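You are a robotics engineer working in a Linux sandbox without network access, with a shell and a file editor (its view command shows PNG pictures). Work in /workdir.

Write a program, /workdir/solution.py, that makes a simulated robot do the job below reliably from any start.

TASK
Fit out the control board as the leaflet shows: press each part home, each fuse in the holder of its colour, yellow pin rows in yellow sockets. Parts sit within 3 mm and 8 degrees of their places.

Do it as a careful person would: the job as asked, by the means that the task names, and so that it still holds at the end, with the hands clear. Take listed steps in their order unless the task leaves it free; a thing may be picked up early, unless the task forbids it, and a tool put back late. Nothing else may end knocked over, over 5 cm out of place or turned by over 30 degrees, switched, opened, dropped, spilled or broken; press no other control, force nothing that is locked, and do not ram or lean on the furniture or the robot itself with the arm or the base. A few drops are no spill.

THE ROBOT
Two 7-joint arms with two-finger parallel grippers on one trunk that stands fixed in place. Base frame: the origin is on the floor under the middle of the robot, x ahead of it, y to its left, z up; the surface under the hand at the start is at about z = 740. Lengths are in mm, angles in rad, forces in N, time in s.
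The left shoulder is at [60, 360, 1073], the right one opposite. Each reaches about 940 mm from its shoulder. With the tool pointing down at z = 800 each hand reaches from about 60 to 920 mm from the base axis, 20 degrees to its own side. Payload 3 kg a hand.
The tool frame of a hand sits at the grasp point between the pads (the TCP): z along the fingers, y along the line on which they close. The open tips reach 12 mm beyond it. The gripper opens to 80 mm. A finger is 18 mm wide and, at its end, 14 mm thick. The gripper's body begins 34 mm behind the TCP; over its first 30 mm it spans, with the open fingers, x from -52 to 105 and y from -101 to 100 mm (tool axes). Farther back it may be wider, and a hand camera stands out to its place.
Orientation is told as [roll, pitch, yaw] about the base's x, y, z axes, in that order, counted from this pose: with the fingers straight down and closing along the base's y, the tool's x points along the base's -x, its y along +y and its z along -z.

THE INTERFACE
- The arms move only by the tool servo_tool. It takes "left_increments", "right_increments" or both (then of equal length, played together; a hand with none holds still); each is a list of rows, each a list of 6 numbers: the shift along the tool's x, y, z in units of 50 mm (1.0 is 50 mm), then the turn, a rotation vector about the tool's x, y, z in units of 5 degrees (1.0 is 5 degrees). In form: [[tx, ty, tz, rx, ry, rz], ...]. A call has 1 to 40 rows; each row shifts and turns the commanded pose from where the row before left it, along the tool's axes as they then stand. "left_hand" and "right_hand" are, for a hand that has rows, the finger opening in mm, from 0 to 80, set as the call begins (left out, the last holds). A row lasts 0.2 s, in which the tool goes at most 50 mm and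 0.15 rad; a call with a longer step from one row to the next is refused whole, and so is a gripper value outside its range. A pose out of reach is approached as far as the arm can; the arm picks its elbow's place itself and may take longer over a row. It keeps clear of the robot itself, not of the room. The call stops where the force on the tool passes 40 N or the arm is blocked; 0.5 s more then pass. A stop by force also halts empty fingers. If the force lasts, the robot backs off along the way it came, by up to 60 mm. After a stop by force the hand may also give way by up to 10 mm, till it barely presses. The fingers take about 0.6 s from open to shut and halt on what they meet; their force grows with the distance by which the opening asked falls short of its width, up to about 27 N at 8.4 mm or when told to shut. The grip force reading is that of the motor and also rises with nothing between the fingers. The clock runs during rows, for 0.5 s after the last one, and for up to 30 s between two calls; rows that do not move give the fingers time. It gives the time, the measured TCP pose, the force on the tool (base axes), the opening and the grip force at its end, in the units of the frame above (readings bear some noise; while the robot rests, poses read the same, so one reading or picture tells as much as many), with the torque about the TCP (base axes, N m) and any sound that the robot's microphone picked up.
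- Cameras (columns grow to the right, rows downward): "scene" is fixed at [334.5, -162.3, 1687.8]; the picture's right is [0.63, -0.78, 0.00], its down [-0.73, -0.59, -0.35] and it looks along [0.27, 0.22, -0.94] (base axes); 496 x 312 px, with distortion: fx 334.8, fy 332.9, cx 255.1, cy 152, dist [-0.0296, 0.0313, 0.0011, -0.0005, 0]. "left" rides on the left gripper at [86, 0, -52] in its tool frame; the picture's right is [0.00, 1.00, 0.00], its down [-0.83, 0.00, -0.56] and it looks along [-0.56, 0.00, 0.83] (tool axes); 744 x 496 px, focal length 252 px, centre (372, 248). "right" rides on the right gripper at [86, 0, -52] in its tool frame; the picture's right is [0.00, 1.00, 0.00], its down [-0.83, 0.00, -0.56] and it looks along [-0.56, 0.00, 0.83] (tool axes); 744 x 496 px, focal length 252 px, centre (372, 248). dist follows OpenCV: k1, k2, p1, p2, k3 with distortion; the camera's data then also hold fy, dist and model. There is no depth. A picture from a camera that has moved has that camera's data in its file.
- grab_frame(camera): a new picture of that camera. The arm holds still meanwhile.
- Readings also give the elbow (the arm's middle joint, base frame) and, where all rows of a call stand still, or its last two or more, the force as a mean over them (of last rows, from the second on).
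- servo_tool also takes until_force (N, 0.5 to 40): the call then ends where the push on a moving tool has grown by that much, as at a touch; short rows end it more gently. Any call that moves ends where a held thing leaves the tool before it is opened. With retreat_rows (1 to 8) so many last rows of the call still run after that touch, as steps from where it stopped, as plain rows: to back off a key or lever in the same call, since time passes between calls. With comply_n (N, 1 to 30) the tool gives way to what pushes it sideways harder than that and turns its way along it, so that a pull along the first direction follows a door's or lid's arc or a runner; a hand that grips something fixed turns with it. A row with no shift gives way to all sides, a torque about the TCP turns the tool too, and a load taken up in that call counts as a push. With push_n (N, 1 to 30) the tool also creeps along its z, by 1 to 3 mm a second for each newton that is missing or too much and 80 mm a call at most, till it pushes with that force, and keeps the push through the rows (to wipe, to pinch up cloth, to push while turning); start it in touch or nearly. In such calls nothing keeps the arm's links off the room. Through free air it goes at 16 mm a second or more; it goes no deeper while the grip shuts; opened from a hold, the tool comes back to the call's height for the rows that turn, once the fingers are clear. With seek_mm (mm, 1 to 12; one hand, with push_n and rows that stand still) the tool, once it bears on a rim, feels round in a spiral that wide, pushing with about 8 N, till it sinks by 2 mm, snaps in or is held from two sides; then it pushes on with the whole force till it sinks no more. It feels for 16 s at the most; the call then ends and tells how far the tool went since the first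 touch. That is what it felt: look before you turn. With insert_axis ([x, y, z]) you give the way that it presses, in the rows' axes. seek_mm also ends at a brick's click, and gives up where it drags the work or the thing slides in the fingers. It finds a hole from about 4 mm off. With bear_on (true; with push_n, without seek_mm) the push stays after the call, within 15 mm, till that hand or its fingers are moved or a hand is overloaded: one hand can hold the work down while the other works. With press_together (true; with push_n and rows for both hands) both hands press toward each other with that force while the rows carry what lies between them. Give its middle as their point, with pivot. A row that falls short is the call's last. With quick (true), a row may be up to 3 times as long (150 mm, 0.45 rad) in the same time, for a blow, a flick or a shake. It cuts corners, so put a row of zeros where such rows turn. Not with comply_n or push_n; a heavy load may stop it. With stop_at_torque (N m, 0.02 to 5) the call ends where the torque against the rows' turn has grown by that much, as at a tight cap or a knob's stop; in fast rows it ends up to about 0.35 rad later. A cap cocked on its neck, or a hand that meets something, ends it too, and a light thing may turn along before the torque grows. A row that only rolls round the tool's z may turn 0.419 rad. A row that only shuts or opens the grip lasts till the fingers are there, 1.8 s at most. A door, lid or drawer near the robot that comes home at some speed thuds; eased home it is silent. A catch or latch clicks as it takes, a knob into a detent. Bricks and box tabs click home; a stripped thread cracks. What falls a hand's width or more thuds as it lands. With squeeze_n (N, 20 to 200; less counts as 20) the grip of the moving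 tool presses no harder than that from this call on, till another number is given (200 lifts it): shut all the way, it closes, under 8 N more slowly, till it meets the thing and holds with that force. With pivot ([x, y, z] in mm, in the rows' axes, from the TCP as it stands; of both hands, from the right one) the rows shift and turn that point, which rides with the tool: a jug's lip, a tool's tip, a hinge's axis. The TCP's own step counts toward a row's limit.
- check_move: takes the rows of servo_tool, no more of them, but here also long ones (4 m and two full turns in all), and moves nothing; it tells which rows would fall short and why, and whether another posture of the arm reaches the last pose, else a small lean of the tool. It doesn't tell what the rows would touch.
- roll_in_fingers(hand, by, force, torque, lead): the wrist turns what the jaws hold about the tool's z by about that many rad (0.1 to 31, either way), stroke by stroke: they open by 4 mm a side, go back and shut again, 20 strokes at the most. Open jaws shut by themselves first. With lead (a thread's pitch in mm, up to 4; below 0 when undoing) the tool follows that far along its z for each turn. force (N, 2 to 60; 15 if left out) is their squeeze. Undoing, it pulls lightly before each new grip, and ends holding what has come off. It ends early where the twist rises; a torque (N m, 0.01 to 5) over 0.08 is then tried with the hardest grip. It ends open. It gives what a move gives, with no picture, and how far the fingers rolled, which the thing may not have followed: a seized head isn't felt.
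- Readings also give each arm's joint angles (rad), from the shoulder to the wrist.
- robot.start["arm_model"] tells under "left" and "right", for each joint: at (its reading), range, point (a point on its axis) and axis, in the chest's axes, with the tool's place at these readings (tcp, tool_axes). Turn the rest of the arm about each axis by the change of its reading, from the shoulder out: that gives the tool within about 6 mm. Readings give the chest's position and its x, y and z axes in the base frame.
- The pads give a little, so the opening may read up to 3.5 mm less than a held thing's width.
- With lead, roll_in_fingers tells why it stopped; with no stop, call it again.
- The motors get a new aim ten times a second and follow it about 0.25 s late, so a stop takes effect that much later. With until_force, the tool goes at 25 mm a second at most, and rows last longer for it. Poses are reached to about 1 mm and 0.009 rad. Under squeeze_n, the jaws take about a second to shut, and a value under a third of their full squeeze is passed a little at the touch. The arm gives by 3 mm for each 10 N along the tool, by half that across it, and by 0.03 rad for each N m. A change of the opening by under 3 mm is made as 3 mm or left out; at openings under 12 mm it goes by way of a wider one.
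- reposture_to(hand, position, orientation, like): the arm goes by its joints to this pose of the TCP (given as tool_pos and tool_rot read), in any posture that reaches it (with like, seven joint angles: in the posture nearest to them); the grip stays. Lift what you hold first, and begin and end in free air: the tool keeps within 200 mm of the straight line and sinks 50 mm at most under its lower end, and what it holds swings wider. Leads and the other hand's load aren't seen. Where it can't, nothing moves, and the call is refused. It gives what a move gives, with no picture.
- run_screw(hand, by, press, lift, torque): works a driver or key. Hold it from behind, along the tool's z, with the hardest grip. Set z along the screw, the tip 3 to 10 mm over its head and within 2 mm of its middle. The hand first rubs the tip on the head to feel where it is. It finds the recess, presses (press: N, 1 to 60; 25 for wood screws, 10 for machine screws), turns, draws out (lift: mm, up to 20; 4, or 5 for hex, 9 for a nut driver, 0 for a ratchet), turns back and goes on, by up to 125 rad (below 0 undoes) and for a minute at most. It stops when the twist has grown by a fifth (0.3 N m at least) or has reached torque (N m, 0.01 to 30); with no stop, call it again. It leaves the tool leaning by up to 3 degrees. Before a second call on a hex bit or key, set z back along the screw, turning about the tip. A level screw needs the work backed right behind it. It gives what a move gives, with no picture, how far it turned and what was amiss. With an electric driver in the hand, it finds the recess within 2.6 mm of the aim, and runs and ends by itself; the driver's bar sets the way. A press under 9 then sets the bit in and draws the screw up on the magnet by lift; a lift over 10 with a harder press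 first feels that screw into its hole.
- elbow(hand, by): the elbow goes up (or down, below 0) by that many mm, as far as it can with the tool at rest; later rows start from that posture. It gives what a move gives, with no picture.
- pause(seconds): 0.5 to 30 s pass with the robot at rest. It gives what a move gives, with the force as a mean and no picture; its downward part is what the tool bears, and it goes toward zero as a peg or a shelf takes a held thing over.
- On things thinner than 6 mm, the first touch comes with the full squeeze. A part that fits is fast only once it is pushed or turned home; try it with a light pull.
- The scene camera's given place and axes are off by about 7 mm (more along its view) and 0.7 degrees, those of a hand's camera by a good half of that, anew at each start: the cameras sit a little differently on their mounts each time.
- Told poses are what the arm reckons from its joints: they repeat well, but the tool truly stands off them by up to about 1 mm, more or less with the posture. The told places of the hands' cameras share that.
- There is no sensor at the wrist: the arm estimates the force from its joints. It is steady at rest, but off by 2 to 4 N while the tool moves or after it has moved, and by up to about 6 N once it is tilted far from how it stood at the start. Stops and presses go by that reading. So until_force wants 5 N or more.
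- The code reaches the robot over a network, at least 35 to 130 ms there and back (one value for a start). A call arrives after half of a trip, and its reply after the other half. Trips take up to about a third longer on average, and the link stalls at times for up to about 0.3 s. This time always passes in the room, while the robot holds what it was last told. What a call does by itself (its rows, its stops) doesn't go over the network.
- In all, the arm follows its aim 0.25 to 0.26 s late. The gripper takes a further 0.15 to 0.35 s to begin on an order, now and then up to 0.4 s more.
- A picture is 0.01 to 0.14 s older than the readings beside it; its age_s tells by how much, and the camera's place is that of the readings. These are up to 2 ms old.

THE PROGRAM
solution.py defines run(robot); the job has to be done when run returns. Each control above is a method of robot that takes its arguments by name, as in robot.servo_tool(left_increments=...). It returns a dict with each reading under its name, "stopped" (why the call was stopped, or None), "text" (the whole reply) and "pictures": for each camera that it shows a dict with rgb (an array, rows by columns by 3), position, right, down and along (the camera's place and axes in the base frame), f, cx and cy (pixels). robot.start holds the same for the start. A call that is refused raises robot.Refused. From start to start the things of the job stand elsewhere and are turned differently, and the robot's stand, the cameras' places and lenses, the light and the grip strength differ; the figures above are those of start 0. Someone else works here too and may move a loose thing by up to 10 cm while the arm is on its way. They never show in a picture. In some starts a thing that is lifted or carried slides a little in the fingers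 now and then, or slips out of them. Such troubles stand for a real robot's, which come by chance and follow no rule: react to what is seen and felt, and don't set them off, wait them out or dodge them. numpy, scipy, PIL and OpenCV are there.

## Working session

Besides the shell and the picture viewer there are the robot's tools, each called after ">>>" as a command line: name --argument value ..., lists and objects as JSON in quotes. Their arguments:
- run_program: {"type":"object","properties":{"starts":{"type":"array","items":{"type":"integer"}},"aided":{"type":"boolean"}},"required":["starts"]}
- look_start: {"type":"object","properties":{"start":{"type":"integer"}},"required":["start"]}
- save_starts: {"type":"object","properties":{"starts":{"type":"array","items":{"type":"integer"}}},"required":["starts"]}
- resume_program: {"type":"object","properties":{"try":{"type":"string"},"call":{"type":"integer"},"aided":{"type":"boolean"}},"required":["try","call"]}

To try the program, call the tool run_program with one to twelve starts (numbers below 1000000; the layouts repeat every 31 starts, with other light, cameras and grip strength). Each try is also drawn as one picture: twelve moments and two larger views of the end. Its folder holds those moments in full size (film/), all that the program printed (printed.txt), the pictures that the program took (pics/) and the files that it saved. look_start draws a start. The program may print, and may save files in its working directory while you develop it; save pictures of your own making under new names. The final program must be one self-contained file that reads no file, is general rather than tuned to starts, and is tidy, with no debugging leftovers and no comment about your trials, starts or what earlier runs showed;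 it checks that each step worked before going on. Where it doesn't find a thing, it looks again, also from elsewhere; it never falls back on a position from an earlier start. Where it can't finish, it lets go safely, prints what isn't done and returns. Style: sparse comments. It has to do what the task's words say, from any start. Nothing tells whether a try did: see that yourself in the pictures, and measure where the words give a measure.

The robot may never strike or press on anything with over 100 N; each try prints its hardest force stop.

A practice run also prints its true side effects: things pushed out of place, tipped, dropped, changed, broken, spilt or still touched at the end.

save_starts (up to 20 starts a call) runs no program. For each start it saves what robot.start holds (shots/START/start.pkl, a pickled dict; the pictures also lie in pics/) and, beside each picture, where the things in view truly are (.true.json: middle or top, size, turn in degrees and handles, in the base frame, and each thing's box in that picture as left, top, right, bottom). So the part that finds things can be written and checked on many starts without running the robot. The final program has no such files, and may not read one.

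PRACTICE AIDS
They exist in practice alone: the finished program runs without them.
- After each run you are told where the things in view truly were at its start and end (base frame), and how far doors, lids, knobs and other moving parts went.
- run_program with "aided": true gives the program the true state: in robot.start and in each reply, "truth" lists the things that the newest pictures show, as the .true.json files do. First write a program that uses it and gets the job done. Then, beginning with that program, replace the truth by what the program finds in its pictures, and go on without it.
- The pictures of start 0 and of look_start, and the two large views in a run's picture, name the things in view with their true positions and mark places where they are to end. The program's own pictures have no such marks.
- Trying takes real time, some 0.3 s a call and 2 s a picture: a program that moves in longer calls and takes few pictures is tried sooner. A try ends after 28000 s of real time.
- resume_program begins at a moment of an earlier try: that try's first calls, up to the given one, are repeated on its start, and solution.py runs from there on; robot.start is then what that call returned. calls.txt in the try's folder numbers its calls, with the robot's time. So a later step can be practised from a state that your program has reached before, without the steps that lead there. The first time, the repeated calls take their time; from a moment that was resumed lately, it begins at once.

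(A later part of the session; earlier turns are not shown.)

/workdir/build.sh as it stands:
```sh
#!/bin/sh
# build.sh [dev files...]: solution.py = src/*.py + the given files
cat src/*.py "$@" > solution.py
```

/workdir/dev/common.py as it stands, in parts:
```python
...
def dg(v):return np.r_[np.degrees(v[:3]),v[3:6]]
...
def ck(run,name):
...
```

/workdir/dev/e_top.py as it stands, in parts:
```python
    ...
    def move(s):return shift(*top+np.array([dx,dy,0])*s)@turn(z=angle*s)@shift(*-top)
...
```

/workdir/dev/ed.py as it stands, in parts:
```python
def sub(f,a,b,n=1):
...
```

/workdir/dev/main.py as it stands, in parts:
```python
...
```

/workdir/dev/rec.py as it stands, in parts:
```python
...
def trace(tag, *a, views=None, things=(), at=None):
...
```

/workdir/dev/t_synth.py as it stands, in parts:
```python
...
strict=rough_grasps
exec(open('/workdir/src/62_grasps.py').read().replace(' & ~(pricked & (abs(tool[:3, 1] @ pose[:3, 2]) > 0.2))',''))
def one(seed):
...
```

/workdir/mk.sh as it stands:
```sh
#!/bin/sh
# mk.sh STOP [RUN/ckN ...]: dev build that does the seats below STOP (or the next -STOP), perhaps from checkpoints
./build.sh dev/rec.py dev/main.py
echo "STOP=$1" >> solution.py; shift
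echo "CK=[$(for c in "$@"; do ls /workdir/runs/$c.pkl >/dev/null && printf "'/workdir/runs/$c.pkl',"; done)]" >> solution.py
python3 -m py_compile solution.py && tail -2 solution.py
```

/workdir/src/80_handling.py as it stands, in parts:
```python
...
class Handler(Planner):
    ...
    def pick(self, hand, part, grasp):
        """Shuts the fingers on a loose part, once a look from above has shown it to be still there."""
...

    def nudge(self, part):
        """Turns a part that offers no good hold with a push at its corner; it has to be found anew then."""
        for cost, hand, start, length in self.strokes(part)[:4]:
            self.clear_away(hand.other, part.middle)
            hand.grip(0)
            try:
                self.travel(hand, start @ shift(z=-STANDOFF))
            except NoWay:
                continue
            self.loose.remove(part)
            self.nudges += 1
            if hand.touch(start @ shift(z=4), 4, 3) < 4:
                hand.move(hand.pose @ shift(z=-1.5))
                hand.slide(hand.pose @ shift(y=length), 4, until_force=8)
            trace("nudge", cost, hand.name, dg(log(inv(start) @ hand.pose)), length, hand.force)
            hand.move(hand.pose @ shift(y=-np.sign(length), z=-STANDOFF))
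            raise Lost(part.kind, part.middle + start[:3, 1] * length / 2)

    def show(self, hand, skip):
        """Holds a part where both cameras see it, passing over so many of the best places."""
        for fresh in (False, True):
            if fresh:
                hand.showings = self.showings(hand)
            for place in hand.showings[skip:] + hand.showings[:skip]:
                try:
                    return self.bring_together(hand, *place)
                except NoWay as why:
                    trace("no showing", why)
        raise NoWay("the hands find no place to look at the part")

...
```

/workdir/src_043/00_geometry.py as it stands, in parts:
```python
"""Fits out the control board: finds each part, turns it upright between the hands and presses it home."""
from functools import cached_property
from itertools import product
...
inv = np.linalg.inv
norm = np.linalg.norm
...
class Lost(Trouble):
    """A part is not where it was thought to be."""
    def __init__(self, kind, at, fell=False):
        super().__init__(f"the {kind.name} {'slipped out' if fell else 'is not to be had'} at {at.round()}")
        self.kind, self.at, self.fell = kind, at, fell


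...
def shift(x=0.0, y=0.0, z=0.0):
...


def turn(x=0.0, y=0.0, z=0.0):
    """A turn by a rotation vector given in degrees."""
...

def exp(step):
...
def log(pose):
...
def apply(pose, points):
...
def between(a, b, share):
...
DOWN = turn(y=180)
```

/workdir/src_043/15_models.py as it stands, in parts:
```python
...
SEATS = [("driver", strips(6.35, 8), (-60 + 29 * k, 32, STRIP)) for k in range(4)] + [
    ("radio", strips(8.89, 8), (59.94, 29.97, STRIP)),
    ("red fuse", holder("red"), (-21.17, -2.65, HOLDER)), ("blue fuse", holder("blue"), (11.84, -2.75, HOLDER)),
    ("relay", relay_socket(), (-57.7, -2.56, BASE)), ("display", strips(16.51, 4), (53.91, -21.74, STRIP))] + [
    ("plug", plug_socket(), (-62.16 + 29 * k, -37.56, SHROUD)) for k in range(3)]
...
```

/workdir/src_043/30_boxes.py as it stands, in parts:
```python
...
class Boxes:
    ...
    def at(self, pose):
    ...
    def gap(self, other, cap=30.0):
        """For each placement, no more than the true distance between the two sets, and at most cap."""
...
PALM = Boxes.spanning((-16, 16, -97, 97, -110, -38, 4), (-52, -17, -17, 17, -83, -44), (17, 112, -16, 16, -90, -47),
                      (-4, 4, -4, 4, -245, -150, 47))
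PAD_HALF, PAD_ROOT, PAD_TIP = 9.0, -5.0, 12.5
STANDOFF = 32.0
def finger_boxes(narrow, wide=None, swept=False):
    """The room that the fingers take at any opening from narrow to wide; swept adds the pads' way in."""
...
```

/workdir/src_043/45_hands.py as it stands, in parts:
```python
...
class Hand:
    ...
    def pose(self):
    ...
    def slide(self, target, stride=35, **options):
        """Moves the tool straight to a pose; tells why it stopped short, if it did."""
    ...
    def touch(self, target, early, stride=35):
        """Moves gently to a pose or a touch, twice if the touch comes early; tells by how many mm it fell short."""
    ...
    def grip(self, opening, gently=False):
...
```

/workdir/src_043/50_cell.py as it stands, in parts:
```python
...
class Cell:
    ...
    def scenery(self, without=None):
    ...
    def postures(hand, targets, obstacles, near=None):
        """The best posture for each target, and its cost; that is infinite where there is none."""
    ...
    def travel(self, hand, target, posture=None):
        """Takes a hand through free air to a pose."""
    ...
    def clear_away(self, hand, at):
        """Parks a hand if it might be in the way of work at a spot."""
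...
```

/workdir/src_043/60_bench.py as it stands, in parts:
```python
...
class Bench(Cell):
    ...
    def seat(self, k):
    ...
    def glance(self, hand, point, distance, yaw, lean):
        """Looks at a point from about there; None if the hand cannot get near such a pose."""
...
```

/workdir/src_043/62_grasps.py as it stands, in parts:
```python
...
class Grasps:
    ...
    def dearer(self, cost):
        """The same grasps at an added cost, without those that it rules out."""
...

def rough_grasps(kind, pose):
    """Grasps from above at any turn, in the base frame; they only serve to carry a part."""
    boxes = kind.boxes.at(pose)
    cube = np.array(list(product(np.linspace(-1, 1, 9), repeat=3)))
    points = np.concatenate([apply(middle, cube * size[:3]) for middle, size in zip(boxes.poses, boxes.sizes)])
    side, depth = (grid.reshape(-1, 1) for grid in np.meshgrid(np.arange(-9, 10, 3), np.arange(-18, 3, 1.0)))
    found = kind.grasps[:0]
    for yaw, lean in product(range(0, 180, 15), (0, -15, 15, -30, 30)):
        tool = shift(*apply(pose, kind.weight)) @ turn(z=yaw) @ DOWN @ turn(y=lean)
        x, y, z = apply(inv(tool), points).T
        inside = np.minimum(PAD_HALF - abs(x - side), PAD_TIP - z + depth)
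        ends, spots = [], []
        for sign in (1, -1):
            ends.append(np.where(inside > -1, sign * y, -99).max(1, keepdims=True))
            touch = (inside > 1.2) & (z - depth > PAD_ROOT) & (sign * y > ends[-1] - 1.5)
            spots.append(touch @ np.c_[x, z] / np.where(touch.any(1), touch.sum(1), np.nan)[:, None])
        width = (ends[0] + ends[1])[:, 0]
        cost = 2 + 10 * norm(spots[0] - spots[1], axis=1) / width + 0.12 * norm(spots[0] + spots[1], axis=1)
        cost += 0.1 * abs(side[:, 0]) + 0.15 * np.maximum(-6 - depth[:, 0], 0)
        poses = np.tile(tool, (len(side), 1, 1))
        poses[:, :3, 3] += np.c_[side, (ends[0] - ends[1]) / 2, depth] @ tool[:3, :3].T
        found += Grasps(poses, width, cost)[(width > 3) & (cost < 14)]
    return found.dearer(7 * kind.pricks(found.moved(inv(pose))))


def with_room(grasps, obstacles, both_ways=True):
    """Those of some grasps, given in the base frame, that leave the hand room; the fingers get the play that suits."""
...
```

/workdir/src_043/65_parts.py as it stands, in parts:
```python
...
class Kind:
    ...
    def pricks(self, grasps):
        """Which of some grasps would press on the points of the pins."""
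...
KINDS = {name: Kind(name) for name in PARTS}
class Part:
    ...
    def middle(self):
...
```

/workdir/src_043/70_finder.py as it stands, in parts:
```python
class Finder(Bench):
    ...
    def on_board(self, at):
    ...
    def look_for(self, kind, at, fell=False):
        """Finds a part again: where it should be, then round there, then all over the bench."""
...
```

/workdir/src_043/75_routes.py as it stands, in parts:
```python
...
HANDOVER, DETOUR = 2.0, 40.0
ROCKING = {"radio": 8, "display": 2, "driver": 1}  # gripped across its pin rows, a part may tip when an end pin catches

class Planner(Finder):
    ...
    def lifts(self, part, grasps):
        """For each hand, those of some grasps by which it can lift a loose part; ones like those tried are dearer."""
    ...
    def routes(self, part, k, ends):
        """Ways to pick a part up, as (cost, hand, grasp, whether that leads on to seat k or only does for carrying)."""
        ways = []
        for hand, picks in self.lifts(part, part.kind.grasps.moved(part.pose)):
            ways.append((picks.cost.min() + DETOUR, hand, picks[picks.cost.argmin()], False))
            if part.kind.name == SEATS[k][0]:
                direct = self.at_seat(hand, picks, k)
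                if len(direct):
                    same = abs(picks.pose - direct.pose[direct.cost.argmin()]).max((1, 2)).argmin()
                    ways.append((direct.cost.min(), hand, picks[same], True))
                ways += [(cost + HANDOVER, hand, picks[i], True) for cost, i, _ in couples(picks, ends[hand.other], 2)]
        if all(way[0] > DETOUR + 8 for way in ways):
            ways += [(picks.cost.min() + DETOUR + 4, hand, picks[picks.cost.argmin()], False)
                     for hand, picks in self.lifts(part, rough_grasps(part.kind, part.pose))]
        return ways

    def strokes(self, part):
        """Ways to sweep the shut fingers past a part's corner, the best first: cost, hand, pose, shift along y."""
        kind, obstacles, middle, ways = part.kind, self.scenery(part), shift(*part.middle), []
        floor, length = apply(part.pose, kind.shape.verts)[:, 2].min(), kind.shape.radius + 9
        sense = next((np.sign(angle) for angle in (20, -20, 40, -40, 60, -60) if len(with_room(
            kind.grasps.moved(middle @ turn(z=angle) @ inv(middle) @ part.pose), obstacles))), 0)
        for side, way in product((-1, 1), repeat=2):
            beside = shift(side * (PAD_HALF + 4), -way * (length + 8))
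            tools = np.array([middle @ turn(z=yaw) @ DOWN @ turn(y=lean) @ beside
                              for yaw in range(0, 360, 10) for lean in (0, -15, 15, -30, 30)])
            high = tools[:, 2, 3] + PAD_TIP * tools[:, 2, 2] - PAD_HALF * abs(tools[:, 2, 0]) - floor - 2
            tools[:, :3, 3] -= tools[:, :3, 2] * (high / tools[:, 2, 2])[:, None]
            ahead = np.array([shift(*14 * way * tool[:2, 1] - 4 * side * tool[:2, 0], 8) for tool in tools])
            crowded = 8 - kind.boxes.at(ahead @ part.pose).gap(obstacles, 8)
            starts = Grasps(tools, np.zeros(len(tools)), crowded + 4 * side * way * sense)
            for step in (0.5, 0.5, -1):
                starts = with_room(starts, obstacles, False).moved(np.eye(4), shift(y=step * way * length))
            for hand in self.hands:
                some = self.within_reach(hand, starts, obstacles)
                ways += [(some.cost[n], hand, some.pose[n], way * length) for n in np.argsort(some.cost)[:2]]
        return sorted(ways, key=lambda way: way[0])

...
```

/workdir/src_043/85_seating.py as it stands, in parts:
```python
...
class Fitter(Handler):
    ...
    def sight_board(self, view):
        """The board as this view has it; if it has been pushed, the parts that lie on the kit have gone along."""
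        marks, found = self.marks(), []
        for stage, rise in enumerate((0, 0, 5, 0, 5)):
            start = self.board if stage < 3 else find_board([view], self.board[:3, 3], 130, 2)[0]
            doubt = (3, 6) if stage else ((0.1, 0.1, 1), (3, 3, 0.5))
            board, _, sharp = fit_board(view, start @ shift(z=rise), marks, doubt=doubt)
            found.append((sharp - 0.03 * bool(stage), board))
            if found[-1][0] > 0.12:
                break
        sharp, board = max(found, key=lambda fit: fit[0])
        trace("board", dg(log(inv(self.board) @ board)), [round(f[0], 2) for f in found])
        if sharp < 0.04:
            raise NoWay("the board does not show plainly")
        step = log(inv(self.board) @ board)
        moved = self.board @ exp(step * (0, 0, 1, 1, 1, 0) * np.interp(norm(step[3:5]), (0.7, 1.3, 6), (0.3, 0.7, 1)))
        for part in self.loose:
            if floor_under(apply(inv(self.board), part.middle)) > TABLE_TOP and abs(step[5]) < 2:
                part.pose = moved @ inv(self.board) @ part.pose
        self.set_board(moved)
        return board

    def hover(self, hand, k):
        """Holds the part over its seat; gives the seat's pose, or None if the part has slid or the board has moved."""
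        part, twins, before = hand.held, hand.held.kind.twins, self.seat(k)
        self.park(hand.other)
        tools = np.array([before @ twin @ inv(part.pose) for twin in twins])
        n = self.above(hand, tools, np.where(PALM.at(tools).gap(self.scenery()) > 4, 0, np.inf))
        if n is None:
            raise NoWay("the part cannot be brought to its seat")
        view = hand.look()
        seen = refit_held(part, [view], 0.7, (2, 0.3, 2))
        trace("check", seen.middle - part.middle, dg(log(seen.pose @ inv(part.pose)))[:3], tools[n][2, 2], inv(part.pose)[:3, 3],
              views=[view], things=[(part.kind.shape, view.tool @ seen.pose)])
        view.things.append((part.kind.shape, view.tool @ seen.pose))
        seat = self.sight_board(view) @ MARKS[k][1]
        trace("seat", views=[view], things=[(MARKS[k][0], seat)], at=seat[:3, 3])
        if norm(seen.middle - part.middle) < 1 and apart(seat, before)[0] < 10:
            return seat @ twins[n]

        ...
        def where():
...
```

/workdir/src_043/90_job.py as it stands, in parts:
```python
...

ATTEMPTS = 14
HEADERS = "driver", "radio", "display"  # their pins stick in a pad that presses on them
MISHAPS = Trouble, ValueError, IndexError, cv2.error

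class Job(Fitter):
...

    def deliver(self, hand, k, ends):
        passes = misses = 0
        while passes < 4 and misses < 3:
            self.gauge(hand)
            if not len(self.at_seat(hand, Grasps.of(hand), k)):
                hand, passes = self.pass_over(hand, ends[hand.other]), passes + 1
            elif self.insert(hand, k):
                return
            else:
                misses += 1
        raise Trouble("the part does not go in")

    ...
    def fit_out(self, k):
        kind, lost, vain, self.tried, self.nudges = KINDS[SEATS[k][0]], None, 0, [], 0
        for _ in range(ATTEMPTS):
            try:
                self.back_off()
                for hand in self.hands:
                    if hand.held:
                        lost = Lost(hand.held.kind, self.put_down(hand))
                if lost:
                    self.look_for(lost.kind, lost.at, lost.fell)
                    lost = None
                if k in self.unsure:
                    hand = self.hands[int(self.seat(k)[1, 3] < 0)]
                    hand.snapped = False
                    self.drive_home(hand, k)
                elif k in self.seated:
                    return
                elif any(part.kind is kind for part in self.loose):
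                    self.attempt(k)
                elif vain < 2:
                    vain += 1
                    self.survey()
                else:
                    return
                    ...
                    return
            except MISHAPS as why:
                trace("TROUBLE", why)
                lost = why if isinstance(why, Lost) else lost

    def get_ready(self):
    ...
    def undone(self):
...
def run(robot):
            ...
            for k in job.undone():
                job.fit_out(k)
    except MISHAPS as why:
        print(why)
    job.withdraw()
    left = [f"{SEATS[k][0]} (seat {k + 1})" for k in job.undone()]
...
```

```bash
cd /workdir && export OMP_NUM_THREADS=1 && cat > /tmp/e2.py <<'E'
exec(open('/workdir/dev/ed.py').read())
sub('62_grasps','''    return found.dearer(7 * kind.pricks(found.moved(inv(pose))))
''','''    return found.dearer(np.where(kind.pricks(found.moved(inv(pose))), on_pins, 0))
''')
sub('62_grasps','''def rough_grasps(kind, pose):
    """Grasps from above at any turn, in the base frame; they only serve to carry a part."""
''','''def rough_grasps(kind, pose, on_pins):
    """Grasps from above at any turn, in the base frame, only to carry a part; pressing on its pins costs extra."""
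''')
sub('75_routes','''ROCKING = {''','''HEADERS = "driver", "radio", "display"  # their pins stick in a pad that presses on them
ROCKING = {''')
sub('75_routes','''            ways += [(picks.cost.min() + DETOUR + 4, hand, picks[picks.cost.argmin()], False)
                     for hand, picks in self.lifts(part, rough_grasps(part.kind, part.pose))]
        return ways

    def strokes(self, part):
        """Ways to sweep the shut fingers past a part's corner, the best first: cost, hand, pose, shift along y."""
''','''            on_pins = np.inf if part.kind.name in HEADERS and self.nudges < 7 + len(self.tried) else 7
            ways += [(picks.cost.min() + DETOUR + 4, hand, picks[picks.cost.argmin()], False)
                     for hand, picks in self.lifts(part, rough_grasps(part.kind, part.pose, on_pins))]
        return ways

    def turnings(self, part, top):
        """Turns of a part about its top toward where it can be gripped, each as its cost, angle and path."""
        kind, obstacles, angles = part.kind, self.scenery(part), np.arange(-100, 101, 20)
        grasps = kind.grasps.moved(part.pose)
        grasps = grasps[grasps.pose[:, 2, 2] < -0.6]
        grasps = grasps[::len(grasps) // 200 + 1]
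        for x, y in product((0, -6, 6), repeat=2):
            paths = np.array([[top @ shift(x * share, y * share) @ turn(z=angle * share) @ inv(top)
                               for share in np.linspace(0, 1, 5)] for angle in angles])
            holds = [with_room(grasps.moved(path[-1]), obstacles).cost.min(initial=40) for path in paths]
            jam = 2 - kind.boxes.at(shift(z=3) @ paths[:, 1:] @ part.pose).gap(obstacles, 2).mean(1)
            costs = (holds + 0.15 * abs(angles[:, None] - angles)).min(1) + 2 * jam + norm((x, y)) / 8
            yield from (turning for turning in zip(costs + abs(angles) / 100, angles, paths) if turning[1])

    def twists(self, part):
        """Ways to turn a part under the shut fingers, the best first: cost, hand, first pose and last."""
        obstacles, ways = self.scenery(part), []
        top = shift(*apply(part.pose, part.kind.weight)[:2], apply(part.pose, part.kind.shape.verts)[:, 2].max())
        asides = np.array([(0, 0), (-4, 0), (4, 0), (0, -6), (0, 6)])
        tools = np.array([[top @ turn(z=yaw) @ DOWN @ shift(*aside, -PAD_TIP - 3) for yaw in range(0, 360, 10)]
                          for aside in asides])
        efforts = [self.postures(hand, tools[0] @ shift(z=-STANDOFF / 2), obstacles)[1] for hand in self.hands]
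        for cost, angle, path in self.turnings(part, top) if np.isfinite(efforts).any() else ():
            poses = path[:, None, None] @ tools @ shift(z=3)
            room = np.minimum(3 * finger_boxes(0).at(poses).gap(obstacles, 6), PALM.at(poses).gap(obstacles, 18)).min(0)
            costs = np.where(room > 7.5, cost + norm(asides, axis=1)[:, None] / 4 - room / 10, np.inf)
            for hand, effort in zip(self.hands, efforts):
                total = costs + (effort + np.roll(effort, -angle // 10)) / 2
                start = tools.reshape(-1, 4, 4)[total.argmin()]
                ways += [(total.min(), hand, start, path[-1] @ start)] * int(total.min() < np.inf)
        return sorted(ways, key=lambda way: way[0])

    def strokes(self, part):
        """The same for sweeping the shut fingers past a part's corner."""
''')
sub('75_routes','''                ways += [(some.cost[n], hand, some.pose[n], way * length) for n in np.argsort(some.cost)[:2]]
''','''                ways += [(some.cost[n], hand, some.pose[n], some.pose[n] @ shift(y=way * length))
                         for n in np.argsort(some.cost)[:2]]
''')
s=open('/workdir/src/80_handling.py').read();i,j=s.index('    def nudge('),s.index('    def show(')
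s=s[:i]+'''    def nudge(self, part):
        """Turns a part that offers no good hold, under the fingertips or by a corner; it has to be found anew then."""
        self.nudges += 1
        twists = self.twists(part) if self.nudges % 3 else []
        depth, press = (9, 2) if twists else (4, -1.5)
        for cost, hand, start, end in (twists or self.strokes(part))[:4]:
            self.clear_away(hand.other, part.middle)
            hand.grip(0)
            try:
                self.travel(hand, start @ shift(z=-STANDOFF))
            except NoWay:
                continue
            self.loose.remove(part)
            if hand.touch(start @ shift(z=depth), depth, 3) < depth:
                hand.move(hand.aim @ shift(z=press))
                trace("bearing", (hand.pose - start)[:3, 3], hand.force)
                hand.slide(end @ inv(start) @ hand.aim, 4, until_force=8)
            trace("nudge", bool(twists), cost, hand.name, dg(log(inv(start) @ hand.pose)), dg(log(inv(start) @ end)), hand.force)
            hand.move(between(hand.pose, start, 0.04) @ shift(z=-STANDOFF))
            raise Lost(part.kind, part.middle + (end - start)[:3, 3] / 2)

'''+s[j:]
open('/workdir/src/80_handling.py','w').write(s)
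sub('85_seating','''        moved = self.board @ exp(step * (0, 0, 1, 1, 1, 0) * np.interp(norm(step[3:5]), (0.7, 1.3, 6), (0.3, 0.7, 1)))
''','''        trust = np.interp(norm((*step[3:5], 150 * step[2])), (0.7, 1.5, 6), (0.3, 0.7, 1))
        moved = self.board @ exp(step * (0, 0, 1, 1, 1, 0) * trust)
''')
sub('85_seating','''    def hover(self, hand, k):
''','''    def check_board(self, near):
        """Looks whether the kit board has been pushed, with the hand on the side of some spot."""
        hand = self.hands[int(near[1] < self.board[1, 3])]
        with suppress(NoWay):
            self.clear_away(hand.other, self.board[:3, 3])
            view = self.glance(hand, self.board[:3, 3], 150, 0, 18)
            if view:
                self.sight_board(view)

    def hover(self, hand, k):
''')
sub('00_geometry','from functools import','from contextlib import suppress\nfrom functools import')
s=open('/workdir/src/90_job.py').read();i,j=s.index('ATTEMPTS = 14'),s.index('    def deliver(')
s=s[:i]+'''ATTEMPTS = 22
MISHAPS = Trouble, ValueError, IndexError, cv2.error


class Job(Fitter):
    def choices(self, wanted, k, ends):
        """Ways to pick up what has fallen on the board, else one of the parts wanted, else what lies in their way."""
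        def ways(group):
            found = [(part, *way) for part in group for way in self.routes(part, k, ends)]
            return sorted(found, key=lambda way: way[1])[:5]

        def distance(part):
            return min(norm(part.middle - other.middle) for other in wanted)

        strays = [part for part in self.loose if self.on_board(part.middle)]
        yield from ways(strays)
        if strays and self.nudges < 4:
            self.nudge(strays[0])
        stubborn = [part for part in wanted if sum(norm(tool[:3, 3] - part.middle) < 25 for tool in self.tried) > 2]
        yield from ways([part for part in wanted if part not in stubborn])
        for part in sorted(self.loose, key=distance):
            if 0 < distance(part) < 50:
                yield from ways([part])
        if self.nudges > len(self.tried) - 4:
            yield from ways(stubborn)

    def fetch(self, k, ends):
        """Grips a part; gives the hand and whether it is to go on to the seat."""
        kind = KINDS[SEATS[k][0]]
        wanted = [part for part in self.loose if part.kind is kind]
        for part, cost, hand, grasp, sound in self.choices(wanted, k, ends):
            trace("route", k, part.kind.name, cost, hand.name, part.middle.round(), np.degrees(np.arccos(part.pose[2, 2].clip(-1, 1))), sound)
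            try:
                self.pick(hand, part, grasp)
                return hand, sound
            except NoWay as why:
                trace("no pick", why)
                if part not in self.loose:
                    raise
        self.nudge(wanted[0])
        self.loose.remove(wanted[0])
        raise Lost(kind, wanted[0].middle)

'''+s[j:]
open('/workdir/src/90_job.py','w').write(s)
sub('90_job','''                if lost:
                    self.look_for(''','''                if lost:
                    self.check_board(lost.at)
                    self.look_for(''')
sub('90_job','''                    vain += 1
''','''                    vain += 1
                    self.check_board(self.seat(k)[:3, 3])
''')
E
python3 /tmp/e2.py && cat > dev/t_twist.py <<'E'
exec(open('/workdir/dev/common.py').read())
for run,c in (('042_start18','ck449'),('042_start19','ck390')):
    b=ck(run,c);b.nudges=0;b.tried=[]
    for p in b.loose:
        if p.kind.name!='driver' and run[-1]!='8':continue
        t0=time.time();w=b.twists(p);print(run,p.kind.name,p.middle.round(),len(w),round(time.time()-t0,1))
        for cost,h,s,e in w[:3]:print('   ',round(cost,1),h.name,(s[:3,3]-p.middle).round(1),np.degrees(np.arctan2(s[1,1],s[0,1])).round(),(e-s)[:3,3].round(1),dg(log(e@inv(s)))[2].round())
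E
python3 dev/t_twist.py
```

```text
042_start18 plug [ 566. -236.  760.] 180 7.9
    2.4 right [ 1.  -0.5 21.6] 80.0 [0. 0. 0.] -20.0
    2.4 right [ 1.  -0.5 21.6] 60.0 [0. 0. 0.] 20.0
    3.1 right [ 1.  -0.5 21.6] 70.0 [6. 0. 0.] 20.0
042_start18 blue fuse [ 562. -150.  756.] 84 8.0
    8.6 right [ 2.4 -0.6 17.8] 130.0 [ 6.7 -9.9  0. ] -60.0
    9.1 right [ 3.3 -2.5 17.8] 100.0 [0.7 9.1 0. ] 100.0
    9.3 right [ 2.4 -0.6 17.8] 130.0 [4.9 6.9 0. ] 20.0
042_start18 red fuse [686. -88. 756.] 98 8.3
    7.7 right [ 6.7 -1.5 17.8] -120.0 [ 5.1 -1.1  0. ] -20.0
    7.9 right [ 7.2  0.5 17.8] 90.0 [ 5.1 -8.6  0. ] -40.0
    8.0 right [ 7.2  0.5 17.8] 90.0 [ 5.1 -2.6  0. ] -40.0
042_start18 driver [730.  20. 750.] 108 9.7
    6.6 left [ 0.   0.7 27.3] 60.0 [ 0. -0.  0.] 60.0
    7.0 left [-3.4  2.7 27.3] 60.0 [ 6. -4.  0.] 60.0
    7.1 right [ 0.   0.7 27.3] 60.0 [ 0. -0.  0.] 60.0
042_start18 plug [517.  58. 760.] 180 8.2
    2.5 right [ 0.3 -1.1 21.6] 160.0 [ 0. -0.  0.] 60.0
    2.7 right [ 0.3 -1.1 21.6] 180.0 [ 0. -0.  0.] 40.0
    2.8 right [ 0.3 -1.1 21.6] -130.0 [0. 0. 0.] -80.0
042_start18 display [739. 207. 747.] 35 7.3
    4.7 left [ 0.   0.  22.6] 80.0 [0. 0. 0.] 20.0
    5.4 left [ 0.   0.  22.6] 80.0 [ 0. -6.  0.] 20.0
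    5.4 left [ 0.   0.  22.6] 80.0 [0. 6. 0.] 20.0
042_start18 plug [528. 208. 760.] 180 7.8
    2.3 left [-0.7  0.9 21.6] 80.0 [0. 0. 0.] -20.0
    2.3 left [-0.7  0.9 21.6] 60.0 [0. 0. 0.] 20.0
    2.5 left [-0.7  0.9 21.6] 100.0 [0. 0. 0.] -40.0
042_start18 radio [637. 150. 760.] 180 8.4
    2.9 left [-0.1  1.  21.9] 60.0 [0. 0. 0.] 60.0
    3.0 left [-0.1  1.  21.9] 110.0 [0. 0. 0.] -20.0
    3.1 left [-0.1  1.  21.9] 80.0 [0. 0. 0.] 80.0
042_start18 relay [ 484. -228.  753.] 180 6.6
    3.2 right [ 1.8  3.3 33.3] 170.0 [-6.  0.  0.] -20.0
    3.4 right [ 1.8  3.3 33.3] -170.0 [-6.  0.  0.] -40.0
    3.5 right [ 1.8  3.3 33.3] 170.0 [-6. -6.  0.] -20.0
042_start19 driver [741. 164. 747.] 90 7.2
    4.0 left [-0.2  0.7 24.8] 130.0 [0. 0. 0.] -80.0
    4.0 left [-0.2  0.7 24.8] 50.0 [0. 0. 0.] 80.0
    4.0 left [-0.2  0.7 24.8] 70.0 [0. 0. 0.] 60.0
```

```bash
cd /workdir && export OMP_NUM_THREADS=1 && cat > /tmp/e3.py <<'E'
exec(open('/workdir/dev/ed.py').read())
s=open('/workdir/src/90_job.py').read();i,j=s.index('    def choices('),s.index('    def deliver(')
s=s[:i]+'''    def fetch(self, k, ends):
        """Grips what has fallen on the board, else a part that is wanted, else what lies in its way.

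        Gives the hand and whether the part is to go on to the seat."""
        def distance(part):
            return min(norm(part.middle - other.middle) for other in wanted)

        def hopeful(part):
            return sum(norm(tool[:3, 3] - part.middle) < 25 for tool in self.tried) < 3 + self.nudges

        kind = KINDS[SEATS[k][0]]
        wanted = [part for part in self.loose if part.kind is kind]
        strays = [part for part in self.loose if self.on_board(part.middle)]
        near = [[part] for part in sorted(self.loose, key=distance) if 0 < distance(part) < 50]
        for group in [strays, wanted] + near:
            ways = [(part, *way) for part in filter(hopeful, group) for way in self.routes(part, k, ends)]
            for part, cost, hand, grasp, sound in sorted(ways, key=lambda way: way[1])[:5]:
                trace("route", k, part.kind.name, cost, hand.name, part.middle.round(), np.degrees(np.arccos(part.pose[2, 2].clip(-1, 1))), sound)
                try:
                    self.pick(hand, part, grasp)
                    return hand, sound
                except NoWay as why:
                    trace("no pick", why)
                    if part not in self.loose:
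                        raise
            if strays and group is strays and self.nudges < 4:
                self.nudge(strays[0])
        self.nudge(wanted[0])
        self.loose.remove(wanted[0])
        raise Lost(kind, wanted[0].middle)

'''+s[j:]
open('/workdir/src/90_job.py','w').write(s)
sub('90_job','''                trace("TROUBLE", why)
''','''                trace("TROUBLE", why)
                print(why)
''')
sub('90_job','''                job.fit_out(k)
''','''                job.fit_out(k)
                if k in job.undone():
                    print(f"Left for now: {SEATS[k][0]} (seat {k + 1})")
''')
sub('00_geometry',"'is not to be had'","'has to be found anew'")
E
python3 /tmp/e3.py; cat final.py; sed -n 1,200p src/90_job.py | sed -n 60,140p
```

```text
"""final.py: solution.py = src/*.py without the trace calls"""
import ast,glob,re,sys
t=''.join(open(f).read() for f in sorted(glob.glob('/workdir/src/*.py')))
lines=t.split('\n');tree=ast.parse(t)
def is_trace(n):return isinstance(n,ast.Expr) and isinstance(n.value,ast.Call) and getattr(n.value.func,'id','')=='trace'
for node in ast.walk(tree):
    for field in('body','orelse'):
        body=getattr(node,field,None)
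        if isinstance(body,list):
            for n in body:
                if is_trace(n):
                    for i in range(n.lineno-1,n.end_lineno):lines[i]=None
                    if len(body)==1:lines[n.lineno-1]=' '*n.col_offset+'continue'
    if isinstance(node,ast.ExceptHandler) and node.name:
        used=[m for n in node.body if not is_trace(n) for m in ast.walk(n) if isinstance(m,ast.Name) and m.id==node.name]
        if not used:lines[node.lineno-1]=lines[node.lineno-1].replace(' as '+node.name,'')
t='\n'.join(l for l in lines if l is not None)
for a,b in(('            above = where()\n',''),('            touched = where()\n',''),('for cost, hand, start, length in','for _, hand, start, length in'),('for part, cost, hand, grasp, sound in','for part, _, hand, grasp, sound in')):
    assert t.count(a)==1,a;t=t.replace(a,b)
open('/workdir/solution.py','w').write(t)
# checks
import builtins,symtable
tree=ast.parse(t)
top={n.id for n in ast.walk(tree) if isinstance(n,ast.Name) and isinstance(n.ctx,ast.Store)}|{n.name for n in ast.walk(tree) if isinstance(n,(ast.FunctionDef,ast.ClassDef))}
ns={};exec(compile(t,'solution','exec'),ns)
def walk(s):
    for y in s.get_symbols():
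        if y.is_global() and y.is_referenced() and y.get_name() not in ns and not hasattr(builtins,y.get_name()):print('UNDEFINED',s.get_name(),y.get_name())
    for c in s.get_children():walk(c)
walk(symtable.symtable(t,'s','exec'))
for f in ast.walk(tree):
    if isinstance(f,ast.FunctionDef):
        st={n.id for n in ast.walk(f) if isinstance(n,ast.Name) and isinstance(n.ctx,ast.Store)}|{a.arg for a in f.args.args}
        ld={n.id for n in ast.walk(f) if isinstance(n,ast.Name) and isinstance(n.ctx,ast.Load)}
        if st-ld-{'_','self'}:print('unused local',f.name,st-ld-{'_','self'})
loads={n.id for n in ast.walk(tree) if isinstance(n,ast.Name) and isinstance(n.ctx,ast.Load)}|{n.attr for n in ast.walk(tree) if isinstance(n,ast.Attribute) and isinstance(n.ctx,ast.Load)}
defs={k for k in ns if not k.startswith('__')}|{n.name for n in ast.walk(tree) if isinstance(n,ast.FunctionDef) and not n.name.startswith('__')}|{n.attr for n in ast.walk(tree) if isinstance(n,ast.Attribute) and isinstance(n.ctx,ast.Store)}
print('never read',defs-loads-{'run'})
print('long',[i+1 for i,l in enumerate(t.split('\n')) if len(l)>120],'lines',t.count('\n'),re.findall(r'trace|open\(|pickle|truth|\bdg\b',t))
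        elif not self.comes_free(hand, k):
            return self.leave_in(hand, k)
        if sound:
            self.deliver(hand, k, ends)

    def back_off(self):
        for hand in self.hands:
            if hand.body(hand.pose).gap(self.surroundings(hand)) < SWING_ROOM:
                hand.slide(shift(z=15) @ hand.pose @ shift(z=-25), until_force=15)

    def fit_out(self, k):
        kind, lost, vain, self.tried, self.nudges = KINDS[SEATS[k][0]], None, 0, [], 0
        for _ in range(ATTEMPTS):
            try:
                self.back_off()
                for hand in self.hands:
                    if hand.held:
                        lost = Lost(hand.held.kind, self.put_down(hand))
                if lost:
                    self.check_board(lost.at)
                    self.look_for(lost.kind, lost.at, lost.fell)
                    lost = None
                if k in self.unsure:
                    hand = self.hands[int(self.seat(k)[1, 3] < 0)]
                    hand.snapped = False
                    self.drive_home(hand, k)
                elif k in self.seated:
                    return
                elif any(part.kind is kind for part in self.loose):
                    self.attempt(k)
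                elif vain < 2:
                    vain += 1
                    self.check_board(self.seat(k)[:3, 3])
                    self.survey()
                else:
                    return
                if k in self.seated:
                    return
            except MISHAPS as why:
                trace("TROUBLE", why)
                print(why)
                lost = why if isinstance(why, Lost) else lost

    def get_ready(self):
        for tries_left in (2, 1, 0):
            try:
                self.prepare()
                return self.survey()
            except MISHAPS as why:
                if not tries_left:
                    raise
                print(why)
                self.back_off()

    def undone(self):
        return [k for k in range(len(SEATS)) if k not in self.seated or k in self.unsure]

    def withdraw(self):
        """Leaves both hands empty and clear of the work."""
        for hand in sorted(self.hands, key=lambda hand: not hand.held) * 2:
            try:
                self.back_off()
                if hand.held:
                    self.put_down(hand)
                self.park(hand)
            except MISHAPS as why:
                print(why)


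def run(robot):
    job = Job(robot)
    try:
        job.get_ready()
        for _ in range(2):
            for k in job.undone():
                job.fit_out(k)
                if k in job.undone():
                    print(f"Left for now: {SEATS[k][0]} (seat {k + 1})")
    except MISHAPS as why:
        print(why)
    job.withdraw()
```

```bash
cd /workdir && sed -i "s/('for cost, hand, start, length in','for _, hand, start, length in')/('for cost, hand, start, end in','for _, hand, start, end in')/" final.py && python3 final.py | grep -v "UNDEFINED top"; cp -r src src_046; ./mk.sh 12
```

```text
never read set()
long [] lines 2645 []
STOP=12
CK=[]
```

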